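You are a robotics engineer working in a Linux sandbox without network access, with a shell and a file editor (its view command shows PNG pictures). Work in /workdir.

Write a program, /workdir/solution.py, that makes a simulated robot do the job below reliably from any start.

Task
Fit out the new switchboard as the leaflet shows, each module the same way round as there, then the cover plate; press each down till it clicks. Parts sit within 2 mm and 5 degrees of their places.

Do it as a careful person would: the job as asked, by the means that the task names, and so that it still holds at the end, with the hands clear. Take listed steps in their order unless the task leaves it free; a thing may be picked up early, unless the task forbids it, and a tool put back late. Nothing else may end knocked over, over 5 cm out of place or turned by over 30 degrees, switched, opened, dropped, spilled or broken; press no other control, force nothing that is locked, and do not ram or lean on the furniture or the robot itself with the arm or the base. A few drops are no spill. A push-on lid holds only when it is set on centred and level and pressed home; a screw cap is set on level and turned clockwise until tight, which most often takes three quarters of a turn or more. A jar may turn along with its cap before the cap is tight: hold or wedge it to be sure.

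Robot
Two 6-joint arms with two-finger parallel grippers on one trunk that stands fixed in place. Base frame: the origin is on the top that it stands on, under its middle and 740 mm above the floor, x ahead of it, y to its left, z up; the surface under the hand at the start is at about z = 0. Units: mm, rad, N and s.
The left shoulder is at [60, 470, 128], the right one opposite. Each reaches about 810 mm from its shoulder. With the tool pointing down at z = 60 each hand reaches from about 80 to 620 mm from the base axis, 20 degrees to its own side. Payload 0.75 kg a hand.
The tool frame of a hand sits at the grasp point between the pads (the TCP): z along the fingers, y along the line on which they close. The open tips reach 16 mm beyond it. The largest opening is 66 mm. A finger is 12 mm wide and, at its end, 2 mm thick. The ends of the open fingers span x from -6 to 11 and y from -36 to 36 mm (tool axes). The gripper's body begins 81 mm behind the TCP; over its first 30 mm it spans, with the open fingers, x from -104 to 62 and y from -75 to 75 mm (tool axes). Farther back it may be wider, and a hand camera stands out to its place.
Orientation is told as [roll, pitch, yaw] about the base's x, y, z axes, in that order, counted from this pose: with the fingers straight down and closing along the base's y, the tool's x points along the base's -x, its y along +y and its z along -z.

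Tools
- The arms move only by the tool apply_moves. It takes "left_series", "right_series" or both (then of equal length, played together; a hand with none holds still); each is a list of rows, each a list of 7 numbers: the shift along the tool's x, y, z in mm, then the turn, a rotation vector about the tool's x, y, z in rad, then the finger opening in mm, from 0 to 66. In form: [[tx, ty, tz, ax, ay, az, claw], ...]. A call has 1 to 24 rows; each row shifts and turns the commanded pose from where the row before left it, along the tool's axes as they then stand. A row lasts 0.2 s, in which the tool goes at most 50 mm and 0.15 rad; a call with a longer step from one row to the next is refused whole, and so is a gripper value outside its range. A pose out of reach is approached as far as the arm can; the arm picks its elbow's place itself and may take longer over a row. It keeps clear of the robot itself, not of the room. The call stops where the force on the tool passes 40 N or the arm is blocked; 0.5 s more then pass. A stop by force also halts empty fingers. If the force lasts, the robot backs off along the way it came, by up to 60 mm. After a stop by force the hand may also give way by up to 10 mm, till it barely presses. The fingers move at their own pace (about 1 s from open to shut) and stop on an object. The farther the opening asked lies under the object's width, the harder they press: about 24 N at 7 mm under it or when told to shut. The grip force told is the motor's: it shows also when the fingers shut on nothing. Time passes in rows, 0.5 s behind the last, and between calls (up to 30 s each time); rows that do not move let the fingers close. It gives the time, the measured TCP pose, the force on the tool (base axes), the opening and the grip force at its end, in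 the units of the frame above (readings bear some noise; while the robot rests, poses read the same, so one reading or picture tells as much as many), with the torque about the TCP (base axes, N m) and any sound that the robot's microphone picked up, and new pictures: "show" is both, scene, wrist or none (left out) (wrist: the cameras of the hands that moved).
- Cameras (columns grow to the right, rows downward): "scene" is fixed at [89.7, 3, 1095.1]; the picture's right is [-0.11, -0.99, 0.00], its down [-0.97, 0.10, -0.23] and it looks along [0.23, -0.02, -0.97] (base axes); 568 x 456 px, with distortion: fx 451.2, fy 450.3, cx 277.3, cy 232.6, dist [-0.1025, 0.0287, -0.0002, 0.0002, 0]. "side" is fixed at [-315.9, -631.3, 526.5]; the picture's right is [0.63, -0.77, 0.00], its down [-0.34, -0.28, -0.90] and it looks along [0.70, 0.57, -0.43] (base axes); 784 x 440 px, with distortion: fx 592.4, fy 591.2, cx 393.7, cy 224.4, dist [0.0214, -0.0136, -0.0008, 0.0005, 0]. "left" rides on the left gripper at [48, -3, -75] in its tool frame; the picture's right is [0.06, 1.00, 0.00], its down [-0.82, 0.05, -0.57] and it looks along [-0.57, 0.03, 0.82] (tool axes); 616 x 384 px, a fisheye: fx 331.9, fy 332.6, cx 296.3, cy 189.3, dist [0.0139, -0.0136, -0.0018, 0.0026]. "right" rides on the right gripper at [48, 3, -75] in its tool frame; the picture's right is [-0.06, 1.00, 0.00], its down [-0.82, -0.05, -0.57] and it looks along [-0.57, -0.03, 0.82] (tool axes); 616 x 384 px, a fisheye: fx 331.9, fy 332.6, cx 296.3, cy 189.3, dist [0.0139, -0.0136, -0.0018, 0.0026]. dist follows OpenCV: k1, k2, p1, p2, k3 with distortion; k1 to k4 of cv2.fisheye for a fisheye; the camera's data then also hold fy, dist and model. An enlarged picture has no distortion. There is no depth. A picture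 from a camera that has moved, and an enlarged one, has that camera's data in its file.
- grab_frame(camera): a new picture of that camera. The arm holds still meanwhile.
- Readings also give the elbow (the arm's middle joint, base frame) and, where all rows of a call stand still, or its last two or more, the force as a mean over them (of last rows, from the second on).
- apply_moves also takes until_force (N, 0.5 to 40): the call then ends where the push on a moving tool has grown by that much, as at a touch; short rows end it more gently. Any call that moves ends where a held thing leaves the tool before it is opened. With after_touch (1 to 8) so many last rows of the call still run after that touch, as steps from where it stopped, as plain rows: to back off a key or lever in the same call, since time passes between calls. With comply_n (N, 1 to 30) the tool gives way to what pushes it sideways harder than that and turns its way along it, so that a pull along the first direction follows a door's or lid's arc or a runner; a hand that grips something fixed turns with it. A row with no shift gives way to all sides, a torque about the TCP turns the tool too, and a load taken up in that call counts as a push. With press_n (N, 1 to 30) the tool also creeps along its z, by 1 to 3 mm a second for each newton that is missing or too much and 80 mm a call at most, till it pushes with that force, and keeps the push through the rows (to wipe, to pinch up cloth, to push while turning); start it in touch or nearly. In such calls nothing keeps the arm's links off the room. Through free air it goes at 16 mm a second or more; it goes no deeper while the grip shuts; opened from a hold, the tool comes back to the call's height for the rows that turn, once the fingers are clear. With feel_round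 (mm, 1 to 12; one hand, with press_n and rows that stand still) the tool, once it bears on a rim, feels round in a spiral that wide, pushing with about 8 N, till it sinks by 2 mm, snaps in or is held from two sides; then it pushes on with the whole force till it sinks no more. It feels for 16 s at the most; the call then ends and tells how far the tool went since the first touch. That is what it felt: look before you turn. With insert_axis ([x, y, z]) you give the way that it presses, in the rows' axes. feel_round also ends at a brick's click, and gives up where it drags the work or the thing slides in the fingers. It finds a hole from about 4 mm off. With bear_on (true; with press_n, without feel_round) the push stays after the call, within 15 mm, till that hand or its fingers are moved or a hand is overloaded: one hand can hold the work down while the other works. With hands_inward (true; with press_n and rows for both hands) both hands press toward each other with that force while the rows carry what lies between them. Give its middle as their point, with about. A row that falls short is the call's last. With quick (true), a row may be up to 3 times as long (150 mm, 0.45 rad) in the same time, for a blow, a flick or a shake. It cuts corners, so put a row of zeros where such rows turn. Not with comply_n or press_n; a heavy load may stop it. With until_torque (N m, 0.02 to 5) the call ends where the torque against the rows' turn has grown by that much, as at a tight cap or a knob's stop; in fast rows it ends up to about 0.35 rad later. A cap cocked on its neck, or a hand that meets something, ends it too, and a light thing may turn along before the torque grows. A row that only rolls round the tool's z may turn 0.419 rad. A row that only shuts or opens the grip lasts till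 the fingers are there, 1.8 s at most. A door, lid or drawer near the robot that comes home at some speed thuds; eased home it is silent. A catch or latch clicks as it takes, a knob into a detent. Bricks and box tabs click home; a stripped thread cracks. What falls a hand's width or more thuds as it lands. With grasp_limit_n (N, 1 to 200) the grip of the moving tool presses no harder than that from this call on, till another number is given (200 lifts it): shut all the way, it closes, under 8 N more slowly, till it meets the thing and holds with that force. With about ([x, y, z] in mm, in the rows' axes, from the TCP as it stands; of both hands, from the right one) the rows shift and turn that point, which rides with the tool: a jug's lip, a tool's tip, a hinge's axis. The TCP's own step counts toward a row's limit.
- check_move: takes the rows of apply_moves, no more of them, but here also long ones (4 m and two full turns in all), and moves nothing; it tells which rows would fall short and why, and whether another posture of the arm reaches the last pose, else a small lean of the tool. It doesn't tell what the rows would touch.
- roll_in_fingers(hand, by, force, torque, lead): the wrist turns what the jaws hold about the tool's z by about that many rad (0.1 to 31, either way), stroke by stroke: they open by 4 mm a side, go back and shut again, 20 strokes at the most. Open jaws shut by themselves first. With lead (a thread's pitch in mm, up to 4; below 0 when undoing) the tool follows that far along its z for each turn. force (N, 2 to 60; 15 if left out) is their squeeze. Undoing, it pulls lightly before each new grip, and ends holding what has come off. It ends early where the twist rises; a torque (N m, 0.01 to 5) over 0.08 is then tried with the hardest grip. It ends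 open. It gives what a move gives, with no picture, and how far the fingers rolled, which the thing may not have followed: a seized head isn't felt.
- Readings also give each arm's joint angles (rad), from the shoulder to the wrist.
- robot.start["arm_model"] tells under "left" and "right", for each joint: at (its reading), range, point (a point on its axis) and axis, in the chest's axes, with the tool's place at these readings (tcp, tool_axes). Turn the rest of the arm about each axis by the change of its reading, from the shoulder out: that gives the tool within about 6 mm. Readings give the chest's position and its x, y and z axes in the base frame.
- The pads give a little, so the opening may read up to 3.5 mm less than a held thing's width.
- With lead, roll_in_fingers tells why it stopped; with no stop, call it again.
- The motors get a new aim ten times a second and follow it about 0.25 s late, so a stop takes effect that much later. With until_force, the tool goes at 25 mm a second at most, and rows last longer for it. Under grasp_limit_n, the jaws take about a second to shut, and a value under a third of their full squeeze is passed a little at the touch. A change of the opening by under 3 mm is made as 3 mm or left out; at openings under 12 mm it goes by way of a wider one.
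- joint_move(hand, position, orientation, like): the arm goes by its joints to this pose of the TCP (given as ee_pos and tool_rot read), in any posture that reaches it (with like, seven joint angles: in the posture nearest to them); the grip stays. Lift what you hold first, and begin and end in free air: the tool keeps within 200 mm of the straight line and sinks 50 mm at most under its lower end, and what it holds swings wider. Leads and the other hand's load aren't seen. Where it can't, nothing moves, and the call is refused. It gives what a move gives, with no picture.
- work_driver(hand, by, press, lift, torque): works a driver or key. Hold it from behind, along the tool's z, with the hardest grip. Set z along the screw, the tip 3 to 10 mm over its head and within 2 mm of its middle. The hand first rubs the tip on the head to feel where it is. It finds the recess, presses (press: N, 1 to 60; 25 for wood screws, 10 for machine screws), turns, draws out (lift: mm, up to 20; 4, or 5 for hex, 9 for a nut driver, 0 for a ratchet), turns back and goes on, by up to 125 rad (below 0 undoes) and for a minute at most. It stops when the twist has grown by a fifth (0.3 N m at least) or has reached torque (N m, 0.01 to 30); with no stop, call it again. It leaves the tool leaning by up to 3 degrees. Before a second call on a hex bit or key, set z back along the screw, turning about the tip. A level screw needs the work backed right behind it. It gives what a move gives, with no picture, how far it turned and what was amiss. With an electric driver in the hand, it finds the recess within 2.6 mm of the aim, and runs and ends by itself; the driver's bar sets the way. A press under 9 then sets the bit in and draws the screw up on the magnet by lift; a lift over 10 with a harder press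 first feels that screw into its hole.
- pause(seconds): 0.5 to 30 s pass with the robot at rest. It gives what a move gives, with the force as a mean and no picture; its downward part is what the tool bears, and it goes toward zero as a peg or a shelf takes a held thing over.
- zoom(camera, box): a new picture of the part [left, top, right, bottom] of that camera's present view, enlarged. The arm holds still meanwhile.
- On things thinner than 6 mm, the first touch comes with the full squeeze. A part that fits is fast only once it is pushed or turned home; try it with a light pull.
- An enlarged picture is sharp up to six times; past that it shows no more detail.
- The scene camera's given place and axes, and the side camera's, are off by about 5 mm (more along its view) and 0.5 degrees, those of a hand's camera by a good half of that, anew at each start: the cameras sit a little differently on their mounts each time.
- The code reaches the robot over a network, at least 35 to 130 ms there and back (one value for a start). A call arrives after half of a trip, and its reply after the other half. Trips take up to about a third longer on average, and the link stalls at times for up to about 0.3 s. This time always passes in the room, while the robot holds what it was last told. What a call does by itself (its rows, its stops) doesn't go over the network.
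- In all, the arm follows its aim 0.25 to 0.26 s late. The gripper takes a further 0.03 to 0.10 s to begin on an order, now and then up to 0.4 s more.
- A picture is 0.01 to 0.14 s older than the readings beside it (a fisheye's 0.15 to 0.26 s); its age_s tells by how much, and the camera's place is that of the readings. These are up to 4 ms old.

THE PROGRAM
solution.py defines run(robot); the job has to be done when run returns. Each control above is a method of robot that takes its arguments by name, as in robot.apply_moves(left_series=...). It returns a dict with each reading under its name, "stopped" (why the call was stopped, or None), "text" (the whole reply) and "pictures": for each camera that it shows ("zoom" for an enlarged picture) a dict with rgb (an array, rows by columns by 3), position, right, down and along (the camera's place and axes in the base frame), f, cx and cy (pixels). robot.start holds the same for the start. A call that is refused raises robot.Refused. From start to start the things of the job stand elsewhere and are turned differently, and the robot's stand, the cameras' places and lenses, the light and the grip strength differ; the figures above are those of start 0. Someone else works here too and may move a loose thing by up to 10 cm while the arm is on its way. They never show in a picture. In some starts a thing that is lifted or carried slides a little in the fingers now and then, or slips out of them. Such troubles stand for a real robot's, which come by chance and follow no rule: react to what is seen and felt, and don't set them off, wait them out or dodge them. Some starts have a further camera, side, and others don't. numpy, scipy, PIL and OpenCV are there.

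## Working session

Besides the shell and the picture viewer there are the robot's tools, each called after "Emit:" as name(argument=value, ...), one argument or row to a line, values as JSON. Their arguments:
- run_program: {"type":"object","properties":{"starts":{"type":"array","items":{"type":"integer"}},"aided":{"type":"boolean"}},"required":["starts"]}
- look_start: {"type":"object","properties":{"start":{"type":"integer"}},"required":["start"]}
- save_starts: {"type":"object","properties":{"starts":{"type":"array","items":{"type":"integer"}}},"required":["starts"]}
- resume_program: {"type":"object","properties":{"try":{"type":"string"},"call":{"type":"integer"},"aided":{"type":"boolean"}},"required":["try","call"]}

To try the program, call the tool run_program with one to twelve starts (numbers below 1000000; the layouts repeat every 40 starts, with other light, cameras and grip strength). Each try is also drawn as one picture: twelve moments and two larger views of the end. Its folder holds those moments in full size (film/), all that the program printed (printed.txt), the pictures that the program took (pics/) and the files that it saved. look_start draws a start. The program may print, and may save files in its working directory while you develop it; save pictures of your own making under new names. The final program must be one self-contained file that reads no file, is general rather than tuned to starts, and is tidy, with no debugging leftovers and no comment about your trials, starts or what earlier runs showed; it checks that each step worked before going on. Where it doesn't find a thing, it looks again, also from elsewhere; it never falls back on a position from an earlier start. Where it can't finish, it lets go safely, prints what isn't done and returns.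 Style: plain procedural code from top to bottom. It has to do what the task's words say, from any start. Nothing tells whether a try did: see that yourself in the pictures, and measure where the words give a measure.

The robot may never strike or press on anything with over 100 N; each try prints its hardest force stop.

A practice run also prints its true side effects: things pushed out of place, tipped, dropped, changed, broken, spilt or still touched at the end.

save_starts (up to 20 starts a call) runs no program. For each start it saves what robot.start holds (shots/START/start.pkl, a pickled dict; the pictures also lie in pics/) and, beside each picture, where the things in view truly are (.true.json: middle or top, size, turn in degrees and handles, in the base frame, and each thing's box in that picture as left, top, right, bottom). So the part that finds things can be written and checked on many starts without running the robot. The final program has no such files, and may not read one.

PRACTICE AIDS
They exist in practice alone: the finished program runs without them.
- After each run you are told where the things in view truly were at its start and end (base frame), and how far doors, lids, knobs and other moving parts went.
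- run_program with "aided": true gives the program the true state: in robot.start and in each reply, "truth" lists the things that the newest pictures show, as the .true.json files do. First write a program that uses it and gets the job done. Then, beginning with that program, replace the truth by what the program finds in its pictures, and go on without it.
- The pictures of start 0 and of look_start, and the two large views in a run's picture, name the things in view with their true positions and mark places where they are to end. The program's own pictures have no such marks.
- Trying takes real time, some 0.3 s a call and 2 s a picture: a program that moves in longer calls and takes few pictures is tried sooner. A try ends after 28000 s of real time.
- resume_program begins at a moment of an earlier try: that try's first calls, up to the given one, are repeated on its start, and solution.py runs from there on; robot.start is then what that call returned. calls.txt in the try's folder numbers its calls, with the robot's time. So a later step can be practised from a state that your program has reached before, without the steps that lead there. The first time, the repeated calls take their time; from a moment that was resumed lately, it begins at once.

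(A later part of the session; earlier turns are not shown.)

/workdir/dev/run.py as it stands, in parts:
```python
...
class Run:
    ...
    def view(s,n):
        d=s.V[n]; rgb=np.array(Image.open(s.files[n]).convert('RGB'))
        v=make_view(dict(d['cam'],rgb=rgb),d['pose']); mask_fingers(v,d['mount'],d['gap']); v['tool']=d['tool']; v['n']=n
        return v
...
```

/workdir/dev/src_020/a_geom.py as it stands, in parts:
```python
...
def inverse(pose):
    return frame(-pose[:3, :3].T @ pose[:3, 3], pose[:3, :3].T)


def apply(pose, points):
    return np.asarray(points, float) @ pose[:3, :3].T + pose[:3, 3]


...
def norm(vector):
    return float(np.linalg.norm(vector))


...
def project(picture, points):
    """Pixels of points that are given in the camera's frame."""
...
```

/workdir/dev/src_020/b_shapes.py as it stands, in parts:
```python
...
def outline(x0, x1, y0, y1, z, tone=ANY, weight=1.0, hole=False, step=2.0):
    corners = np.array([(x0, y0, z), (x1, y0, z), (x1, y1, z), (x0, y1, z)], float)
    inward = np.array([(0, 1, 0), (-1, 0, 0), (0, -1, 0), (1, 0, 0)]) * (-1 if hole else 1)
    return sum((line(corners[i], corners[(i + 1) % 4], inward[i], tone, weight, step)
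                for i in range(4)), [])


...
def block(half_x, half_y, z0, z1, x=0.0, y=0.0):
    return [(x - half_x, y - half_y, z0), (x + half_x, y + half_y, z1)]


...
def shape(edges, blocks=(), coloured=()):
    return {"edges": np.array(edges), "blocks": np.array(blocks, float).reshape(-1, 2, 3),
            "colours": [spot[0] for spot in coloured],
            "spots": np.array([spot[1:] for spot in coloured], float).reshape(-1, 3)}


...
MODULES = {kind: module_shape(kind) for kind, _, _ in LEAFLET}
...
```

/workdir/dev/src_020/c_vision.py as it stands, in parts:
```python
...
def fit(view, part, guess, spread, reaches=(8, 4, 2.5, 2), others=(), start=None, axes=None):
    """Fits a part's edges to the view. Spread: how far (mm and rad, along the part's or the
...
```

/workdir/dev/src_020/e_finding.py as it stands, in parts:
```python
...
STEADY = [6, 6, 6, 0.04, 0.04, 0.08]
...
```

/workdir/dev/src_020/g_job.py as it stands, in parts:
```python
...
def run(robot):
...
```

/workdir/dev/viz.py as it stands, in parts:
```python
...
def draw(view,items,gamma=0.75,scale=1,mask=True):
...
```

View /workdir/v/a.png

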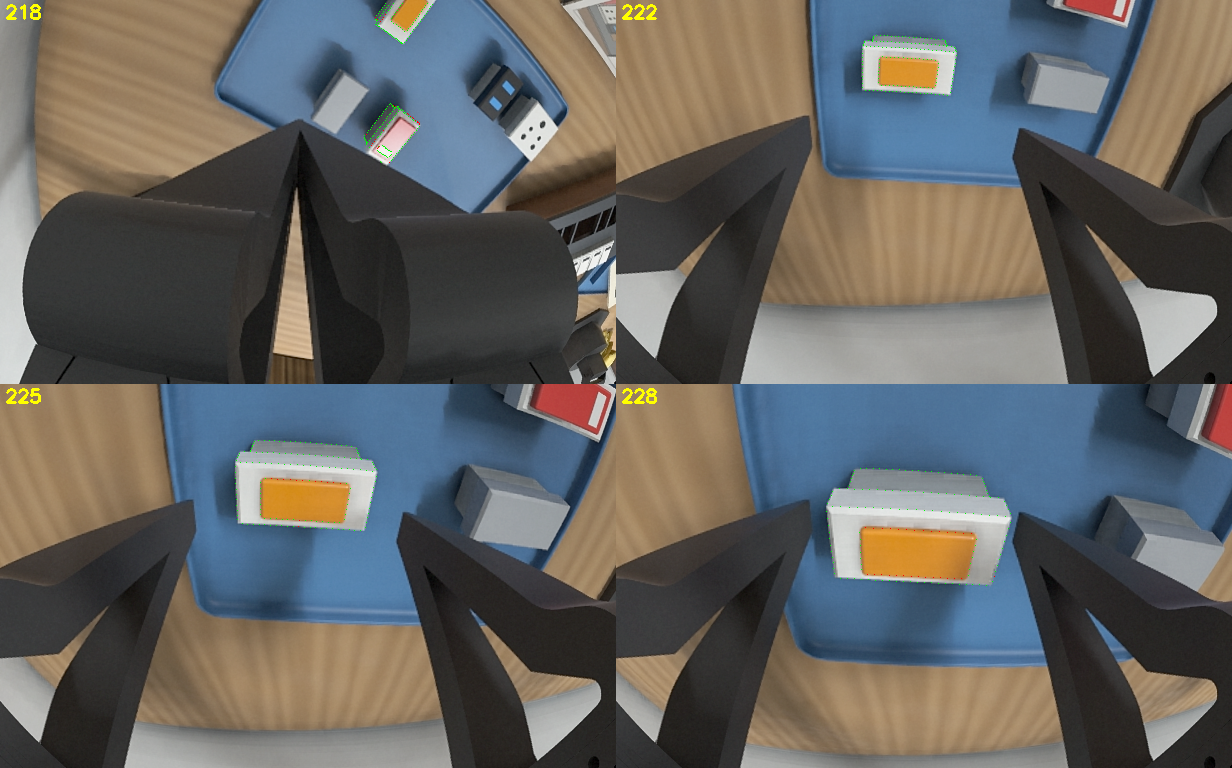

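```bash
cd /workdir && cat > /tmp/a.py <<'E'
exec(open('/workdir/dev/run.py').read())
import itertools
data=[]
for d in sorted(glob.glob('/workdir/runs/020_*')):
    R=Run(d); seen=set()
    for n,name,g,r in R.F:
        if name=='pilot' and r['share']>0.8 and n not in seen and norm(r['pose'][:3,3]-R.V[n]['pose'][:3,3])<170:
            seen.add(n); data.append((R.view(n),r['pose']))
print(len(data))
base=[e for e in MODULES['pilot']['edges'] if not e[9:12].any()]
bl=list(MODULES['pilot']['blocks'])
plain=shape(base,bl)
poses=[fit(v,plain,p,STEADY,(3,2,2))['pose'] for v,p in data]
def test(edges,blocks):
    S=shape(base+edges,bl+blocks); out=[]
    for (v,_),p in zip(data,poses):
        r=fit(v,S,p,STEADY,(2,)); out.append((r['share'],r['marks']))
    out=np.array(out); return out.mean(0).round(2),out.min(0).round(2)
T=(0,0,-1)
print('old',test(outline(-7.4,7.4,-14,14,11.2,T,0.3),[]))
for hx,hy,z,top in itertools.product((6.8,7.1,7.4),(13.7,14,14.3),(10.2,),(12.0,)):
    print(hx,hy,z,test(outline(-hx,hx,-hy,hy,z,T,0.3),[block(hx-.1,hy-.1,10,top)]))
v,p=data[-1][0],poses[-1]
im=draw(v,[(MODULES['pilot'],p)],scale=4,mask=False); c=project(v,apply(inverse(v['pose'])@p,[[0,0,8]]))[0]*4
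cv2.imwrite('/workdir/v/a.png',im[max(0,int(c[1])-250):int(c[1])+250,int(c[0])-450:int(c[0])+450])
E
python3 -W ignore /tmp/a.py
```

```text
88
old (array([0.92, 0.81]), array([0.74, 0.33]))
6.8 13.7 10.2 (array([0.86, 0.17]), array([0.73, 0.  ]))
6.8 14 10.2 (array([0.88, 0.31]), array([0.76, 0.  ]))
6.8 14.3 10.2 (array([0.88, 0.32]), array([0.75, 0.  ]))
7.1 13.7 10.2 (array([0.93, 0.65]), array([0.79, 0.  ]))
7.1 14 10.2 (array([0.96, 0.8 ]), array([0.78, 0.  ]))
7.1 14.3 10.2 (array([0.96, 0.8 ]), array([0.84, 0.33]))
7.4 13.7 10.2 (array([0.92, 0.55]), array([0.77, 0.1 ]))
7.4 14 10.2 (array([0.94, 0.69]), array([0.74, 0.05]))
7.4 14.3 10.2 (array([0.94, 0.68]), array([0.75, 0.1 ]))
```

View /workdir/v/a.png

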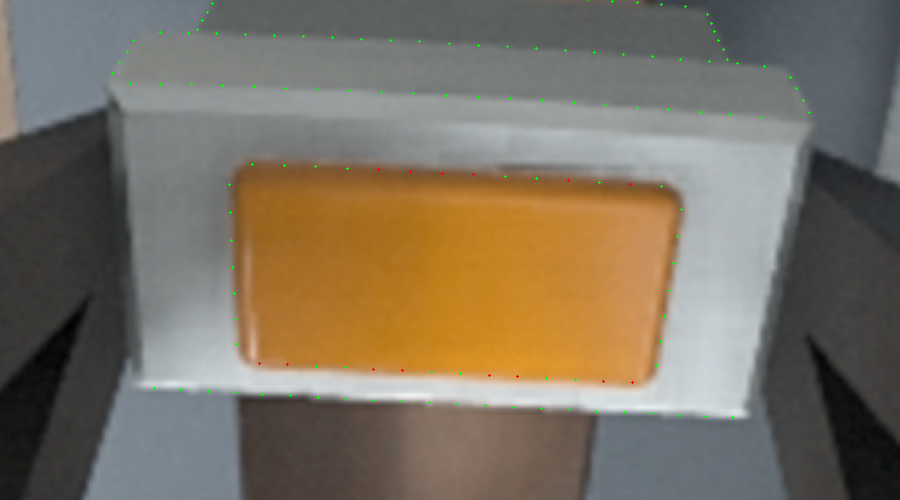

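```bash
cd /workdir && for a in "8 245" "14 243" "15 538" "24 320" "28 148" "39 178" "39 413" "4 33" "10 33"; do set -- $a; echo "== $1"; awk -v b=$2 '{n=substr($1,2)+0; if (n>=b-12 && n<=b+8) print}' runs/020_start$1/trace.txt | grep -E "fit |confirm|grasp" | cut -c1-100; done; sed -n '408,414p' runs/020_start39/replies.txt | grep apply | cut -c1-330; sed -n '13,16p' runs/020_start8/replies.txt | grep apply | cut -c1-330
```

```text
== 8
#241 confirm_module left [328.5 293.7  21.5  -0.3  -0.5 -88. ] F=0.2
#244    fit red 0.00/m0.00/0 [328.5 294.5  21.3  -0.4  -0.6 -87.5]
#245 grasp left red False gap 59.7 lean 0 held None
#249 confirm_module left None F=0.7
#252 confirm_module left None F=-1.1
== 14
#239 confirm_module left [ 240.6  349.2   21.1    0.3   -0.2 -102.9] F=0.9
#242    fit red 0.00/m0.00/0 [ 240.3  350.    20.8    0.3   -0.3 -103. ]
#243 grasp left red False gap 60.3 lean 0 held None
#247 confirm_module left [ 302.7  315.2   20.8    0.4   -0.5 -105.3] F=2.3
#250    fit red 1.00/m1.00/157 [ 302.9  315.7   21.5   -0.1   -0.4 -105.6]
== 15
#534 confirm_module left [298.1 401.3  19.   -0.2   0.5 -98.8] F=1.4
#537    fit blank 0.00/m1.00/0 [298.1 401.3  19.   -0.2   0.5 -98.8]
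#538 grasp left blank False gap 59.6 lean 0 held None
#542 confirm_module left [337.9 447.2  19.7   1.6   0.6 -94.3] F=1.4
#545    fit blank 0.99/m1.00/125 [337.  446.8  21.    0.2   0.3 -93.2]
== 24
#316 confirm_module left [424.3 299.1  20.3   0.2  -0.3 -81.1] F=-1.1
#319    fit charger 0.02/m0.00/3 [424.6 298.9  19.1   0.2  -0.3 -80.9]
#320 grasp left charger False gap 60.3 lean -7 held None
#324 confirm_module left None F=-0.4
#327 confirm_module left None F=1.7
== 28
#144 confirm_module left [286.9 453.2  23.3   0.2  -0.7 -94.5] F=2.7
#147    fit white 0.09/m0.00/14 [286.9 452.3  23.8   0.   -0.7 -93.2]
#148 grasp left white False gap 59.9 lean 0 held None
#155 confirm_module left None F=1.1
== 39
#174 confirm_module left [302.2 434.9  22.4   0.3  -0.5 -90.9] F=1.6
#177    fit white 0.17/m0.07/26 [302.4 435.4  23.9   0.5  -0.6 -95.2]
#178 grasp left white False gap 60.5 lean 0 held None
#182 confirm_module left [273.  443.4  22.5  -0.1  -0.5 -93. ] F=0.6
#185    fit white 1.00/m1.00/157 [273.3 443.8  22.6   0.3  -0.5 -92.8]
== 39
#409 confirm_module left [214.1 383.2  20.3  -0.6  -0.1 -91.1] F=0.3
#412    fit blank 0.95/m1.00/142 [214.9 382.8  20.6   0.3   0.1 -91. ]
#413 grasp left blank False gap 59.4 lean -15 held None
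#417 confirm_module left [214.3 383.5  21.4  -0.    0.1 -91. ] F=-0.8
#420    fit blank 0.99/m1.00/127 [214.7 383.6  22.1   0.1   0.2 -90.8]
== 4
#29 confirm_module left [412.7 282.7  21.1  -0.3  -0.6 -89.7] F=-1.7
#32    fit white 0.10/m0.00/15 [411.7 283.1  22.6  -0.2  -0.8 -91.3]
#33 grasp left white False gap 59.8 lean 0 held None
#37 confirm_module left [385.8 297.8  21.   -0.6  -0.6 -92.6] F=-0.7
#40    fit white 0.99/m1.00/156 [385.9 297.7  21.4  -0.1  -0.6 -92.4]
== 10
#29 confirm_module left [353.3 429.9  19.9  -0.5  -0.3 -97.7] F=-1.0
#32    fit white 0.11/m0.00/16 [351.7 430.   20.5  -0.7  -0.9 -97.6]
#33 grasp left white False gap 60.0 lean 0 held None
#37 confirm_module left [ 380.6  416.    19.     0.4   -0.3 -100.1] F=1.8
#40    fit white 0.99/m1.00/154 [ 380.9  415.7   19.8   -0.6   -0.3 -100.5]
#410 t=462.4 w=0.1+2.9 apply_moves left rows=24 claw=60 p=[171.0, 382.4, 92.5] rot=[0.272, 0.167, 0.199] F=[0.2, 0.2, 4.6] gap=59.4 grip=0.0 q=[0.717, -0.389, 0.0, 2.468, -0.035, 1.379, 0.904] | left hand out of reach, approached as far as the arm can: row 16 (row 16: the arm would meet the robot's body; short by 3.0 mm and 0.10
#413 t=464.4 w=0.0+0.6 apply_moves left rows=1 claw=60 p=[170.8, 382.5, 92.2] rot=[0.272, 0.169, 0.199] F=[0.7, -0.1, 2.7] gap=59.4 grip=0.0 q=[0.717, -0.389, 0.0, 2.47, -0.035, 1.379, 0.904]
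#414 t=465.5 w=0.0+0.8 apply_moves left rows=2 claw=60 p=[168.3, 383.6, 123.6] rot=[0.276, 0.173, 0.208] F=[0.5, -0.1, -5.7] gap=59.4 grip=0.1 q=[0.719, -0.45, 0.0, 2.4, -0.031, 1.513, 0.908]
#15 t=19.8 w=0.2+1.5 apply_moves left rows=4 claw=66 p=[330.8, -13.6, 170.4] rot=[0.004, 0.002, -0.192] F=[-4.6, 6.7, -1.2] gap=65.9 grip=0.0 q=[1.061, 0.923, 0.0, 0.278, 0.0, 1.946, 0.867] | left hand out of reach, approached as far as the arm can: row 4 (row 4: the arm is stretched; short by 4.0 mm and 0.0 rad)
```

```bash
cd /workdir && cat build.sh && wc -l src/*.py && cat src/a_geom.py src/b_shapes.py
```

```text
#!/bin/sh
# build.sh [extra files]: solution.py = src/*.py + extras
cd /workdir; cat src/*.py "$@" > solution.py; python3 -m py_compile solution.py
   97 src/a_geom.py
  178 src/b_shapes.py
  225 src/c_vision.py
  168 src/d_motion.py
  138 src/e_finding.py
  189 src/f_handling.py
  361 src/g_job.py
 1356 total
import itertools
from types import SimpleNamespace

import cv2
import numpy as np
from scipy.linalg import block_diag
from scipy.optimize import least_squares
from scipy.spatial.transform import Rotation

# ---------------------------------------------------------------- geometry

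UP = np.array([0.0, 0.0, 1.0])
DOWN_AXES = np.diag([-1.0, 1.0, -1.0])


def turn(vector):
    return cv2.Rodrigues(np.asarray(vector, float))[0]


def turn_vector(matrix):
    return Rotation.from_matrix(matrix).as_rotvec()


def frame(position=(0, 0, 0), axes=None):
    pose = np.eye(4)
    pose[:3, 3] = position
    if axes is not None:
        pose[:3, :3] = axes
    return pose


def flat(x, y, z, yaw=0.0):
    return frame((x, y, z), turn((0, 0, yaw)))


def nudge(six):
    return frame(six[:3], turn(six[3:]))


def inverse(pose):
    return frame(-pose[:3, :3].T @ pose[:3, 3], pose[:3, :3].T)


def apply(pose, points):
    return np.asarray(points, float) @ pose[:3, :3].T + pose[:3, 3]


def as_six(pose):
    return np.r_[pose[:3, 3], turn_vector(pose[:3, :3])]


def yaw_of(pose):
    return np.arctan2(pose[1, 0] - pose[0, 1], pose[0, 0] + pose[1, 1])


def tilt_of(pose):
    return np.arccos(np.clip(pose[2, 2], -1, 1))


def wrap(angle):
    return (angle + np.pi) % (2 * np.pi) - np.pi


def shifted(pose, shift):
    return frame(pose[:3, 3] + shift, pose[:3, :3])


def norm(vector):
    return float(np.linalg.norm(vector))


def stated_camera(picture):
    u, _, v = np.linalg.svd(np.c_[picture["right"], picture["down"], picture["along"]])
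    return frame(picture["position"], u @ v)


def project(picture, points):
    """Pixels of points that are given in the camera's frame."""
    x, y, z = points[..., 0], points[..., 1], points[..., 2]
    k = picture.get("dist")
    if picture.get("model") == "fisheye":
        radius = np.hypot(x, y) + 1e-9
        angle = np.minimum(np.arctan2(radius, z), 1.5)
        a2 = angle * angle
        scale = angle * (1 + a2 * (k[0] + a2 * (k[1] + a2 * (k[2] + a2 * k[3])))) / radius
        a, b = x * scale, y * scale
    else:
        a, b = x / np.maximum(z, 1e-3), y / np.maximum(z, 1e-3)
        if k is not None:
            r2 = np.minimum(a * a + b * b, 1.2)
            scale = 1 + r2 * (k[0] + r2 * (k[1] + r2 * k[4]))
            a, b = (a * scale + 2 * k[2] * a * b + k[3] * (r2 + 2 * a * a),
                    b * scale + 2 * k[3] * a * b + k[2] * (r2 + 2 * b * b))
    return np.stack([picture["cx"] + picture["f"] * a,
                     picture["cy"] + picture.get("fy", picture["f"]) * b], -1)


# ---------------------------------------------------------------- the parts
# A shape holds points on its edges, solid blocks that hide what is behind them, and
# coloured spots. An edge with a tone is higher in that mix of red, green and blue on
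# its inner side; an edge without one takes any contrast.

BOX_TOP = 47.0
TRAY_FLOOR = 4.0
BODY = 18.0
CAP = 10.0
PITCH = 23.5
ROW = 33.0
COVER_THICK = 8.0
WIDE = ("fan", "socket")
SYMMETRIC = ("pilot", "charger", "blank")

# The leaflet's steps: kind and middle of its slot, with the box's triangle toward +y.
LEAFLET = [("white", -2.5 * PITCH, ROW), ("white", -1.5 * PITCH, ROW),
           ("white", -0.5 * PITCH, ROW), ("white", 0.5 * PITCH, ROW), ("fan", 2 * PITCH, ROW),
           ("pilot", -2.5 * PITCH, -ROW), ("red", -1.5 * PITCH, -ROW), ("socket", 0.0, -ROW),
           ("charger", 1.5 * PITCH, -ROW), ("blank", 2.5 * PITCH, -ROW)]

ANY = (0.0, 0.0, 0.0)
DARKER = (-0.58, -0.58, -0.58)
LIGHTER = (0.58, 0.58, 0.58)
SLATE = (-0.5, 0.0, 1.3)


def line(a, b, inward=UP, tone=ANY, weight=1.0, step=2.0):
    a, b = np.array(a, float), np.array(b, float)
    length = norm(b - a)
    trim = min(1.5, 0.25 * length)
    places = np.linspace(trim, length - trim, max(2, int(length / step)))
    along = (b - a) / length
    return [np.r_[a + along * s, along, inward, tone, weight] for s in places]


def outline(x0, x1, y0, y1, z, tone=ANY, weight=1.0, hole=False, step=2.0):
    corners = np.array([(x0, y0, z), (x1, y0, z), (x1, y1, z), (x0, y1, z)], float)
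    inward = np.array([(0, 1, 0), (-1, 0, 0), (0, -1, 0), (1, 0, 0)]) * (-1 if hole else 1)
    return sum((line(corners[i], corners[(i + 1) % 4], inward[i], tone, weight, step)
                for i in range(4)), [])


def circle(x, y, z, radius, tone=ANY, weight=1.0):
    edges = []
    for angle in np.linspace(0, 2 * np.pi, max(8, int(3 * radius)), endpoint=False):
        out = np.array([np.cos(angle), np.sin(angle), 0])
        edges.append(np.r_[(x, y, z) + radius * out, np.cross(UP, out), -out, tone, weight])
    return edges


def uprights(half_x, half_y, z0, z1):
    return sum((line((x * half_x, y * half_y, z0), (x * half_x, y * half_y, z1), (-x, -y, 0))
                for x in (-1, 1) for y in (-1, 1)), [])


def block(half_x, half_y, z0, z1, x=0.0, y=0.0):
    return [(x - half_x, y - half_y, z0), (x + half_x, y + half_y, z1)]


def spots(colour, xs, ys, z):
    return [(colour, x, y, z) for x in xs for y in ys]


def shape(edges, blocks=(), coloured=()):
    return {"edges": np.array(edges), "blocks": np.array(blocks, float).reshape(-1, 2, 3),
            "colours": [spot[0] for spot in coloured],
            "spots": np.array([spot[1:] for spot in coloured], float).reshape(-1, 3)}


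def half_width(kind):
    return 23.25 if kind in WIDE else 11.5


def module_shape(kind):
    """Origin: middle of the cap's underside. The mark of a switch is toward -y."""
    w = half_width(kind)
    edges = (outline(-w, w, -22, 22, 8.9) + outline(-w, w, -22, 22, 0) + uprights(w, 22, 0, 8.9)
             + outline(1.7 - w, w - 1.7, -19, 19, -16.3) + uprights(w - 1.7, 19, -16.3, 0))
    blocks = [block(w, 22, 0, 8.9), block(w - 1.2, 20.8, 0, CAP), block(w - 1.7, 19, -16.3, 0)]
    rim = spots("white", (-4, 4), (-19.8, 19.8), CAP)
    if kind == "white":
        edges += outline(-6.6, 6.6, -15, -9.4, 11.3, DARKER, step=1.2)
        blocks.append(block(8.5, 9, CAP, 12.6, y=9))
        coloured = spots("black", (-4, 0, 4), (-12.2,), 11.3) + spots("white", (-4, 4), (-3, 4, 12), 12)
    elif kind == "red":
        edges += outline(-6.6, 6.6, -15, -9.4, 11.3, (0, 0.7, 0.7), step=1.2)
        blocks.append(block(8.5, 9, CAP, 12.6, y=9))
        coloured = spots("white", (-4, 0, 4), (-12.2,), 11.3) + spots("red", (-4, 4), (-3, 4, 12), 12)
    elif kind == "pilot":
        edges += outline(-7.4, 7.4, -14, 14, 11.2, (0, 0, -1), 0.3)
        coloured = rim + spots("orange", (-3, 3), (-9, 0, 9), 12.4)
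    elif kind == "charger":
        edges += outline(-6.6, 6.6, 6, 12, 10.3, (0, 0.5, 0.9), step=1.2)
        edges += outline(-6.6, 6.6, -12, -6, 10.3, (0, 0.5, 0.9), step=1.2)
        coloured = spots("blue", (-3, 3), (-9, 9), 10.3) + spots("black", (-4, 4), (-17, 0, 17), CAP)
    elif kind == "socket":
        holes = [(0, 11, 3.8), (-8.5, -0.7, 2.4), (8.5, -0.7, 2.4), (-9.5, -11.2, 3), (9.5, -11.2, 3)]
        edges += sum((circle(x, y, 10.15, radius, DARKER) for x, y, radius in holes), [])
        coloured = ([("black", x, y, CAP) for x, y, _ in holes] + spots("white", (-17, 17), (-17, 0, 17), CAP)
                    + spots("white", (-9.5, 9.5), (11,), CAP) + spots("white", (0,), (-11, 0), CAP))
    elif kind == "fan":
        edges += outline(-6.6, 6.6, -19.75, -15.25, 10.15, DARKER, step=1.2)
        blocks += [block(13.7, 7, CAP, 21), block(7, 13.7, CAP, 21), block(11, 11, CAP, 21)]
        coloured = (spots("black", (-4, 0, 4), (-17.5,), CAP) + spots("white", (-18, 18), (-17, 17), CAP)
                    + spots("white", (0,), (18,), CAP) + spots("white", (-6, 6), (-6, 6), 21))
    else:
        coloured = spots("grey", (-4, 0, 4), (-12.2, 0, 12.2), CAP)
    return shape(edges, blocks, coloured)


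MODULES = {kind: module_shape(kind) for kind, _, _ in LEAFLET}


def box_shape(filled=0):
    """Origin: middle of the top. The first `filled` slots hold their modules."""
    edges = outline(-112.5, 112.5, -73.5, 73.5, 0, (-0.7, 0, 0.7), step=3)
    corners = np.array([(-9, 55.5, 0.2), (9, 55.5, 0.2), (0, 70.2, 0.2)])
    for i in range(3):
        a, b = corners[i], corners[(i + 1) % 3]
        edges += line(a, b, np.cross(UP, b - a) / norm(b - a), (0.7, 0.7, 0))
    blocks = [block(112.5, 73.5, -BOX_TOP, 0)]
    coloured = (spots("yellow", (-3, 0, 3), (58, 60), 0) + spots("slate", (-95, -50, 50, 95), (-63, 0, 63), 0)
                + spots("slate", (0,), (-63, 0), 0) + spots("slate", (-90, 90), (-33, 33), 0))
    for step, (kind, x, y) in enumerate(LEAFLET):
        if step >= filled:
            w = half_width(kind) - 1.3
            edges += outline(x - w, x + w, y - 19.5, y + 19.5, 0, SLATE, hole=True)
            continue
        part = MODULES[kind]
        top = part["edges"][part["edges"][:, 2] > 8]
        edges += list((top + np.r_[x, y, np.zeros(11)]) * np.r_[np.ones(12), 0.4])
        blocks += list(part["blocks"] + (x, y, 0))
    return shape(edges, blocks, coloured)


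BOXES = [box_shape(filled) for filled in range(len(LEAFLET) + 1)]
WINDOW_X, WINDOW_NEAR, WINDOW_FAR = 70.85, 10.4, 55.6


def cover_shape():
    """Origin: middle of the underside. It is the same either way round."""
    edges = outline(-112.35, 112.35, -73.5, 73.5, COVER_THICK, LIGHTER, step=3)
    edges = [edge for edge in edges if abs(edge[0]) < 107 or abs(edge[1]) < 68]
    blocks = [block(112.5, WINDOW_NEAR, 0, COVER_THICK - 0.5)]
    for side in (-1, 1):
        y0, y1 = sorted((side * WINDOW_NEAR, side * WINDOW_FAR))
        edges += outline(-WINDOW_X, WINDOW_X, y0, y1, COVER_THICK, LIGHTER, hole=True, step=2.5)
        blocks.append(block(112.5, (73.5 - WINDOW_FAR) / 2, 0, COVER_THICK - 0.5, y=side * (73.5 + WINDOW_FAR) / 2))
        blocks.append(block((112.5 - WINDOW_X) / 2, 73.5, 0, COVER_THICK - 0.5, x=side * (112.5 + WINDOW_X) / 2))
    coloured = (spots("cream", (-92, -45, 0, 45, 92), (-65, 0, 65), COVER_THICK)
                + spots("cream", (-92, 92), (-33, 33), COVER_THICK))
    return shape(edges, blocks, coloured)


COVER = cover_shape()

# A finger's outline in the tool's frame, with y counted from its pad.
TIP = np.array([2.9, 0.0, 16.6])
FINGER_EDGES = np.array([[(7.3, 0.0, 17.0), (-1.45, -0.2, 16.4)], [(-1.45, -0.2, 16.4), (-22.0, 5.5, -41.0)],
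                         [(7.9, 3.1, 16.8), (15.8, 17.7, -20.5)]])
FINGER_OUTLINE = np.array([(-42, 11, -96), (-1.45, -0.2, 16.4), (7.3, 0, 17), (7.9, 3.1, 16.8), (14, 14.4, -12),
                           (25, 7, -35), (27, 45, -35), (35, 90, -60), (10, 60, -100)], float)


def finger_points(points, side, gap):
    return (points + (0, gap / 2, 0)) * (1, side, 1)


def fingers_shape(gap):
    edges = []
    for side in (-1, 1):
        for ends, step in zip(FINGER_EDGES, (0.8, 2.5, 2.0)):
            a, b = finger_points(ends, side, gap)
            edges += line(a, b, finger_points(np.array([0, 8.0, -10]), side, gap) - a, DARKER, step=step)
    return shape(edges)
```

```bash
cd /workdir && cat src/c_vision.py
```

```text
# ---------------------------------------------------------------- seeing
# A view is a picture with "pose" (its camera in the base frame, as well as that is
# known), "pixels" (its colours as floats) and "free" (1 where no finger is in the way).

GLOW = 0.25


def make_view(picture, pose=None):
    view = dict(picture)
    view["pose"] = stated_camera(picture) if pose is None else pose
    view["pixels"] = picture["rgb"].astype(np.float32)
    view["free"] = np.ones(picture["rgb"].shape[:2], np.uint8)
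    return view


def mask_fingers(view, mount, gap):
    steps = np.linspace(0, 1, 8)[None, :, None]
    ring = FINGER_OUTLINE[:, None] * (1 - steps) + np.roll(FINGER_OUTLINE, -1, 0)[:, None] * steps
    for side in (-1, 1):
        pixels = project(view, apply(inverse(mount), finger_points(ring.reshape(-1, 3), side, gap)))
        polygon = [np.clip(pixels, -5000, 5000).round().astype(np.int32)]
        cv2.fillPoly(view["free"], polygon, 0)
        cv2.polylines(view["free"], polygon, True, 0, int(view["f"] / 45))


def sample(image, pixels):
    pixels = pixels.astype(np.float32).reshape(len(pixels), -1, 2)
    return cv2.remap(image, pixels[..., 0], pixels[..., 1], cv2.INTER_LINEAR)


def hidden(points, eye, blocks, margin):
    """Which points lie behind one of the blocks, each grown by the margin."""
    if not len(blocks) or not len(points):
        return np.zeros(len(points), bool)
    ray = (eye - points + 1e-9)[:, None]
    a = (blocks[None, :, 0] - margin - points[:, None]) / ray
    b = (blocks[None, :, 1] + margin - points[:, None]) / ray
    enter, leave = np.minimum(a, b).max(2), np.maximum(a, b).min(2)
    return ((leave > np.maximum(enter, 0)) & (enter < 1)).any(1)


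def in_sight(view, part, pose, points, others=()):
    """Which of a part's points the view shows. Others: (shape, pose) that may be in front."""
    world = apply(pose, points)
    local = apply(inverse(view["pose"]), world)
    pixels = project(view, local)
    height, width = view["free"].shape
    seen = (local[:, 2] > 10) & (pixels > 3).all(1) & (pixels < (width - 4, height - 4)).all(1)
    seen[seen] = view["free"][pixels[seen, 1].astype(int), pixels[seen, 0].astype(int)] > 0
    eye = view["pose"][:3, 3]
    seen &= ~hidden(points, apply(inverse(pose), eye), part["blocks"], -0.12)
    for other, place in others:
        back = inverse(place)
        seen &= ~hidden(apply(back, world), apply(back, eye), other["blocks"], 1.2)
    return seen


def find_edges(view, part, pose, reach, others=()):
    """Looks up to `reach` pixels across each edge in sight for the picture's own edge. Also
    tells to which side, and how strongly, the light bleeds over it."""
    edges = part["edges"][in_sight(view, part, pose, part["edges"][:, :3], others)]
    if not len(edges):
        return edges, np.zeros((0, 2)), np.zeros((0, 2)), np.zeros(0), np.zeros(0)
    to_camera = inverse(view["pose"]) @ pose
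    pixels = project(view, apply(to_camera, edges[:, :3]))
    along = project(view, apply(to_camera, edges[:, :3] + 0.1 * edges[:, 3:6])) - pixels
    along /= np.linalg.norm(along, axis=1, keepdims=True) + 1e-9
    across = along[:, ::-1] * (1, -1)
    inner = project(view, apply(to_camera, edges[:, :3] + 0.01 * edges[:, 6:9])) - pixels
    across *= np.where((inner * across).sum(1) < 0, -1, 1)[:, None]
    offsets = np.arange(-reach - 1.5, reach + 1.51, 0.5)
    grid = pixels[:, None] + across[:, None] * offsets[None, :, None]
    profile = sum(sample(view["pixels"], grid + k * along[:, None]) for k in (-1.8, -0.6, 0.6, 1.8)) / 4
    slope = profile[:, 4:] - profile[:, :-4]
    offsets = offsets[2:-2]
    toned = edges[:, 9:12].any(1)[:, None]
    strength = np.where(toned, (slope * edges[:, None, 9:12]).sum(2), np.linalg.norm(slope, axis=2))
    strength *= sample(view["free"], grid[:, 2:-2]) > 0
    middle = strength[:, 1:-1]
    peak = (middle >= strength[:, :-2]) & (middle > strength[:, 2:]) & (middle > 0)
    merit = peak * np.sqrt(np.abs(middle)) * np.exp(-0.5 * (offsets[1:-1] / reach) ** 2)
    index, rows = merit.argmax(1) + 1, np.arange(len(edges))
    before, best, after = (strength[rows, index + k] for k in (-1, 0, 1))
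    offset = offsets[index] + 0.25 * (before - after) / np.minimum(before - 2 * best + after, -1e-6)
    floor = 2.5 + 0.025 * profile.mean((1, 2))
    trust = np.clip((best / floor - 1) / 1.5, 0, 1) * (merit.max(1) > 0)
    outer, inner = (profile[rows, np.clip(index + k, 0, profile.shape[1] - 1)] for k in (-3, 7))
    bright, step = np.maximum(outer, inner), (outer - inner).mean(1)
    bleed = step / (bright.mean(1) + 5) + 2 * np.clip(step / 40, -1, 1) * np.clip((bright - 240) / 12, 0, 1).mean(1)
    return edges, pixels + across * np.where(trust > 0, offset, 0)[:, None], across, trust, bleed


def fit(view, part, guess, spread, reaches=(8, 4, 2.5, 2), others=(), start=None, axes=None):
    """Fits a part's edges to the view. Spread: how far (mm and rad, along the part's or the
    given axes) it may be from the guess. Gives the pose, how many edge points were matched,
    and which share that is of those in sight, of all, and of the toned ones in sight."""
    pose, glow = guess if start is None else start, GLOW
    basis = np.eye(3) if axes is None else guess[:3, :3].T @ axes
    basis = block_diag(basis, basis, 1)
    prior = basis @ np.diag(1 / np.square([*spread, 0.1])) @ basis.T
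    for reach in reaches:
        edges, targets, across, trust, bleed = find_edges(view, part, pose, reach, others)
        points, scale = edges[:, :3], 0.25 * reach
        for _ in range(4):
            to_camera = inverse(view["pose"]) @ pose
            pixels = project(view, apply(to_camera, points))
            error = ((targets - pixels) * across).sum(1) - glow * bleed
            pull = np.stack([((project(view, apply(to_camera, points + 0.01 * axis)) - pixels)
                              * across).sum(1) / 0.01 for axis in np.eye(3)], 1)
            jacobian = np.c_[pull, np.cross(points, pull), bleed]
            weight = trust * edges[:, 12] / (1 + (error / scale) ** 2) ** 2 / (2 * scale) ** 2
            slope = jacobian.T @ (weight * error) - prior @ np.r_[as_six(inverse(guess) @ pose), glow - GLOW]
            change = np.linalg.solve(prior + jacobian.T @ (jacobian * weight[:, None]), slope)
            pose, glow = pose @ nudge(change[:6]), glow + change[6]
    matched, toned = trust * (np.abs(error) < 1.0), edges[:, 9:12].any(1)
    wanted = max(toned.sum(), 0.5 * part["edges"][:, 9:12].any(1).sum())
    return {"pose": pose, "count": matched.sum(), "share": matched.sum() / max(len(edges), 1),
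            "seen": matched.sum() / len(part["edges"]), "marks": matched[toned].sum() / wanted if wanted else 1.0}


def colour_likeness(pixels, colour):
    """From 0 to 1: how much each pixel looks like the named colour, in light or shade."""
    red, green, blue = (pixels[..., k] + 4.0 for k in range(3))
    warm, lime, light = np.log(red / blue), np.log(green * green / (red * blue)) / 2, green

    def within(value, low, high, soft):
        return np.clip(np.minimum(value - low, high - value) / soft + 1, 0, 1)

    warm_range, lime_range, light_range = COLOURS[colour]
    return (within(warm, *warm_range, 0.12) * within(lime, *lime_range, 0.08)
            * within(np.log(light), *np.log(light_range), 0.3))


# Ranges of log(red / blue), of green's excess over both, and of green itself.
COLOURS = {"white": ((-0.15, 0.16), (-0.05, 0.07), (115, 270)),
           "grey": ((-0.28, 0.05), (-0.05, 0.05), (70, 185)),
           "black": ((-0.3, 0.25), (-0.08, 0.1), (4, 100)),
           "slate": ((-0.38, 0.05), (-0.05, 0.09), (28, 125)),
           "cream": ((0.06, 0.3), (0.03, 0.16), (115, 270)),
           "red": ((0.9, 4), (-2, -0.3), (4, 100)),
           "orange": ((1.0, 4), (0.05, 2), (55, 200)),
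           "yellow": ((0.6, 4), (0.25, 2), (65, 270)),
           "blue": ((-2.5, -0.6), (0.0, 0.7), (75, 200))}


def colour_match(view, part, pose, others=()):
    """How well the poorer spots in sight show their colour, for the worst of the part's colours."""
    values = {}
    seen = in_sight(view, part, pose, part["spots"] + (0, 0, 0.8), others)
    pixels = sample(view["pixels"], project(view, apply(inverse(view["pose"]) @ pose, part["spots"])))[:, 0]
    for colour, pixel, visible in zip(part["colours"], pixels, seen):
        if visible:
            values.setdefault(colour, []).append(colour_likeness(pixel, colour))
    return min((float(np.mean(sorted(each)[:1 + len(each) // 3])) for each in values.values()), default=0.0)


def top_view(view, pose, half, cell):
    """The view laid onto the plane z = 0 of the pose, and where that is covered."""
    x, y = np.meshgrid(np.arange(-half[0], half[0] + 0.1, cell), np.arange(-half[1], half[1] + 0.1, cell))
    local = apply(inverse(view["pose"]) @ pose, np.stack([x, y, 0 * x], -1))
    pixels = project(view, local)
    blur = 0.4 * cell * view["f"] / norm(view["pose"][:3, 3] - pose[:3, 3])
    image = cv2.GaussianBlur(view["pixels"], (0, 0), blur) if blur > 0.5 else view["pixels"]
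    covered = (sample(view["free"].astype(np.float32), pixels) > 0.99) & (local[..., 2] > 10)
    return sample(image, pixels), cv2.erode(covered.astype(np.uint8), np.ones((3, 3), np.uint8))


def search(view, part, guess, level, span, yaws, cell, count=3):
    """Slides and turns the part's top, which is `level` above its origin, over the view:
    up to `span` (mm) along the guess's x and y and by each of the yaws. Gives the best poses."""
    edges = part["edges"][np.abs(part["edges"][:, 2] - level) < 2]
    size = int(np.ceil(np.linalg.norm(edges[:, :2], axis=1).max() / cell)) + 2
    cells = np.ceil(np.array(span) / cell) + size
    image, covered = top_view(view, guess @ frame((0, 0, level)), cells * cell, cell)
    gx, gy = (cv2.Sobel(np.sqrt(image), cv2.CV_32F, *order) for order in ((1, 0), (0, 1)))
    xx, yy, xy = (gx * gx).sum(2), (gy * gy).sum(2), (gx * gy).sum(2)
    maps = [value / (xx + yy + 12) * covered for value in (xx - yy, 2 * xy)]
    colours = sorted(set(part["colours"]))
    maps += [(colour_likeness(image, colour) - 0.3) * covered for colour in colours]
    shape_2d = [cv2.getOptimalDFTSize(n) for n in image.shape[:2]]
    spectra = [np.fft.rfft2(cv2.GaussianBlur(m.astype(np.float32), (0, 0), 0.8), shape_2d) for m in maps]
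    rows, columns = image.shape[0] - 2 * size, image.shape[1] - 2 * size
    best, best_yaw = np.full((rows, columns), -9.0), np.zeros((rows, columns))
    for yaw in yaws:
        axes = turn((0, 0, yaw))[:2, :2]
        angle = 2 * (np.arctan2(edges[:, 4], edges[:, 3]) + np.pi / 2 + yaw)
        marks = [(edges[:, :2], np.cos(angle) / len(edges)), (edges[:, :2], np.sin(angle) / len(edges))]
        for colour in colours:
            points = part["spots"][[name == colour for name in part["colours"]], :2]
            marks.append((points, 0.5 / len(points) / len(colours)))
        total = 0
        for spectrum, (points, values) in zip(spectra, marks):
            template = np.zeros((2 * size + 1, 2 * size + 1), np.float32)
            index = np.round(points @ axes.T / cell).astype(int) + size
            np.add.at(template, (index[:, 1], index[:, 0]), values)
            total = total + spectrum * np.conj(np.fft.rfft2(template, shape_2d))
        score = np.fft.irfft2(total, shape_2d)[:rows, :columns]
        best_yaw[score > best] = yaw
        best = np.maximum(best, score)
    poses = []
    for _ in range(count):
        row, column = np.unravel_index(best.argmax(), best.shape)
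        x, y = (np.array([column, row]) + size - cells) * cell
        poses.append(guess @ flat(x, y, 0, best_yaw[row, column]))
        cv2.circle(best, (int(column), int(row)), 4, -9.0, -1)
    return poses


ALL_ROUND = np.radians(np.arange(0, 360, 6))
LOOSE = [10, 10, 12, 0.08, 0.08, 0.15]


def find(view, part, guess, level, span, yaws, count=3, others=(), spread=LOOSE):
    """The likeliest poses of a part near the guess, each fitted and rated, the best first."""
    size = np.abs(part["edges"][:, :2]).max()
    results = []
    for pose in search(view, part, guess, level, span, yaws, 1.4 if size < 50 else 2.5, count):
        pixel = norm(pose[:3, 3] - view["pose"][:3, 3]) / view["f"]
        reach = np.clip(0.07 * size / pixel, 4, 14)
        result = fit(view, part, pose, spread, (reach, reach / 2, 2.5, 2), others)
        result["colour"] = colour_match(view, part, result["pose"], others)
        results.append(result)
    return sorted(results, key=lambda result: -result["share"] - result["colour"])
```

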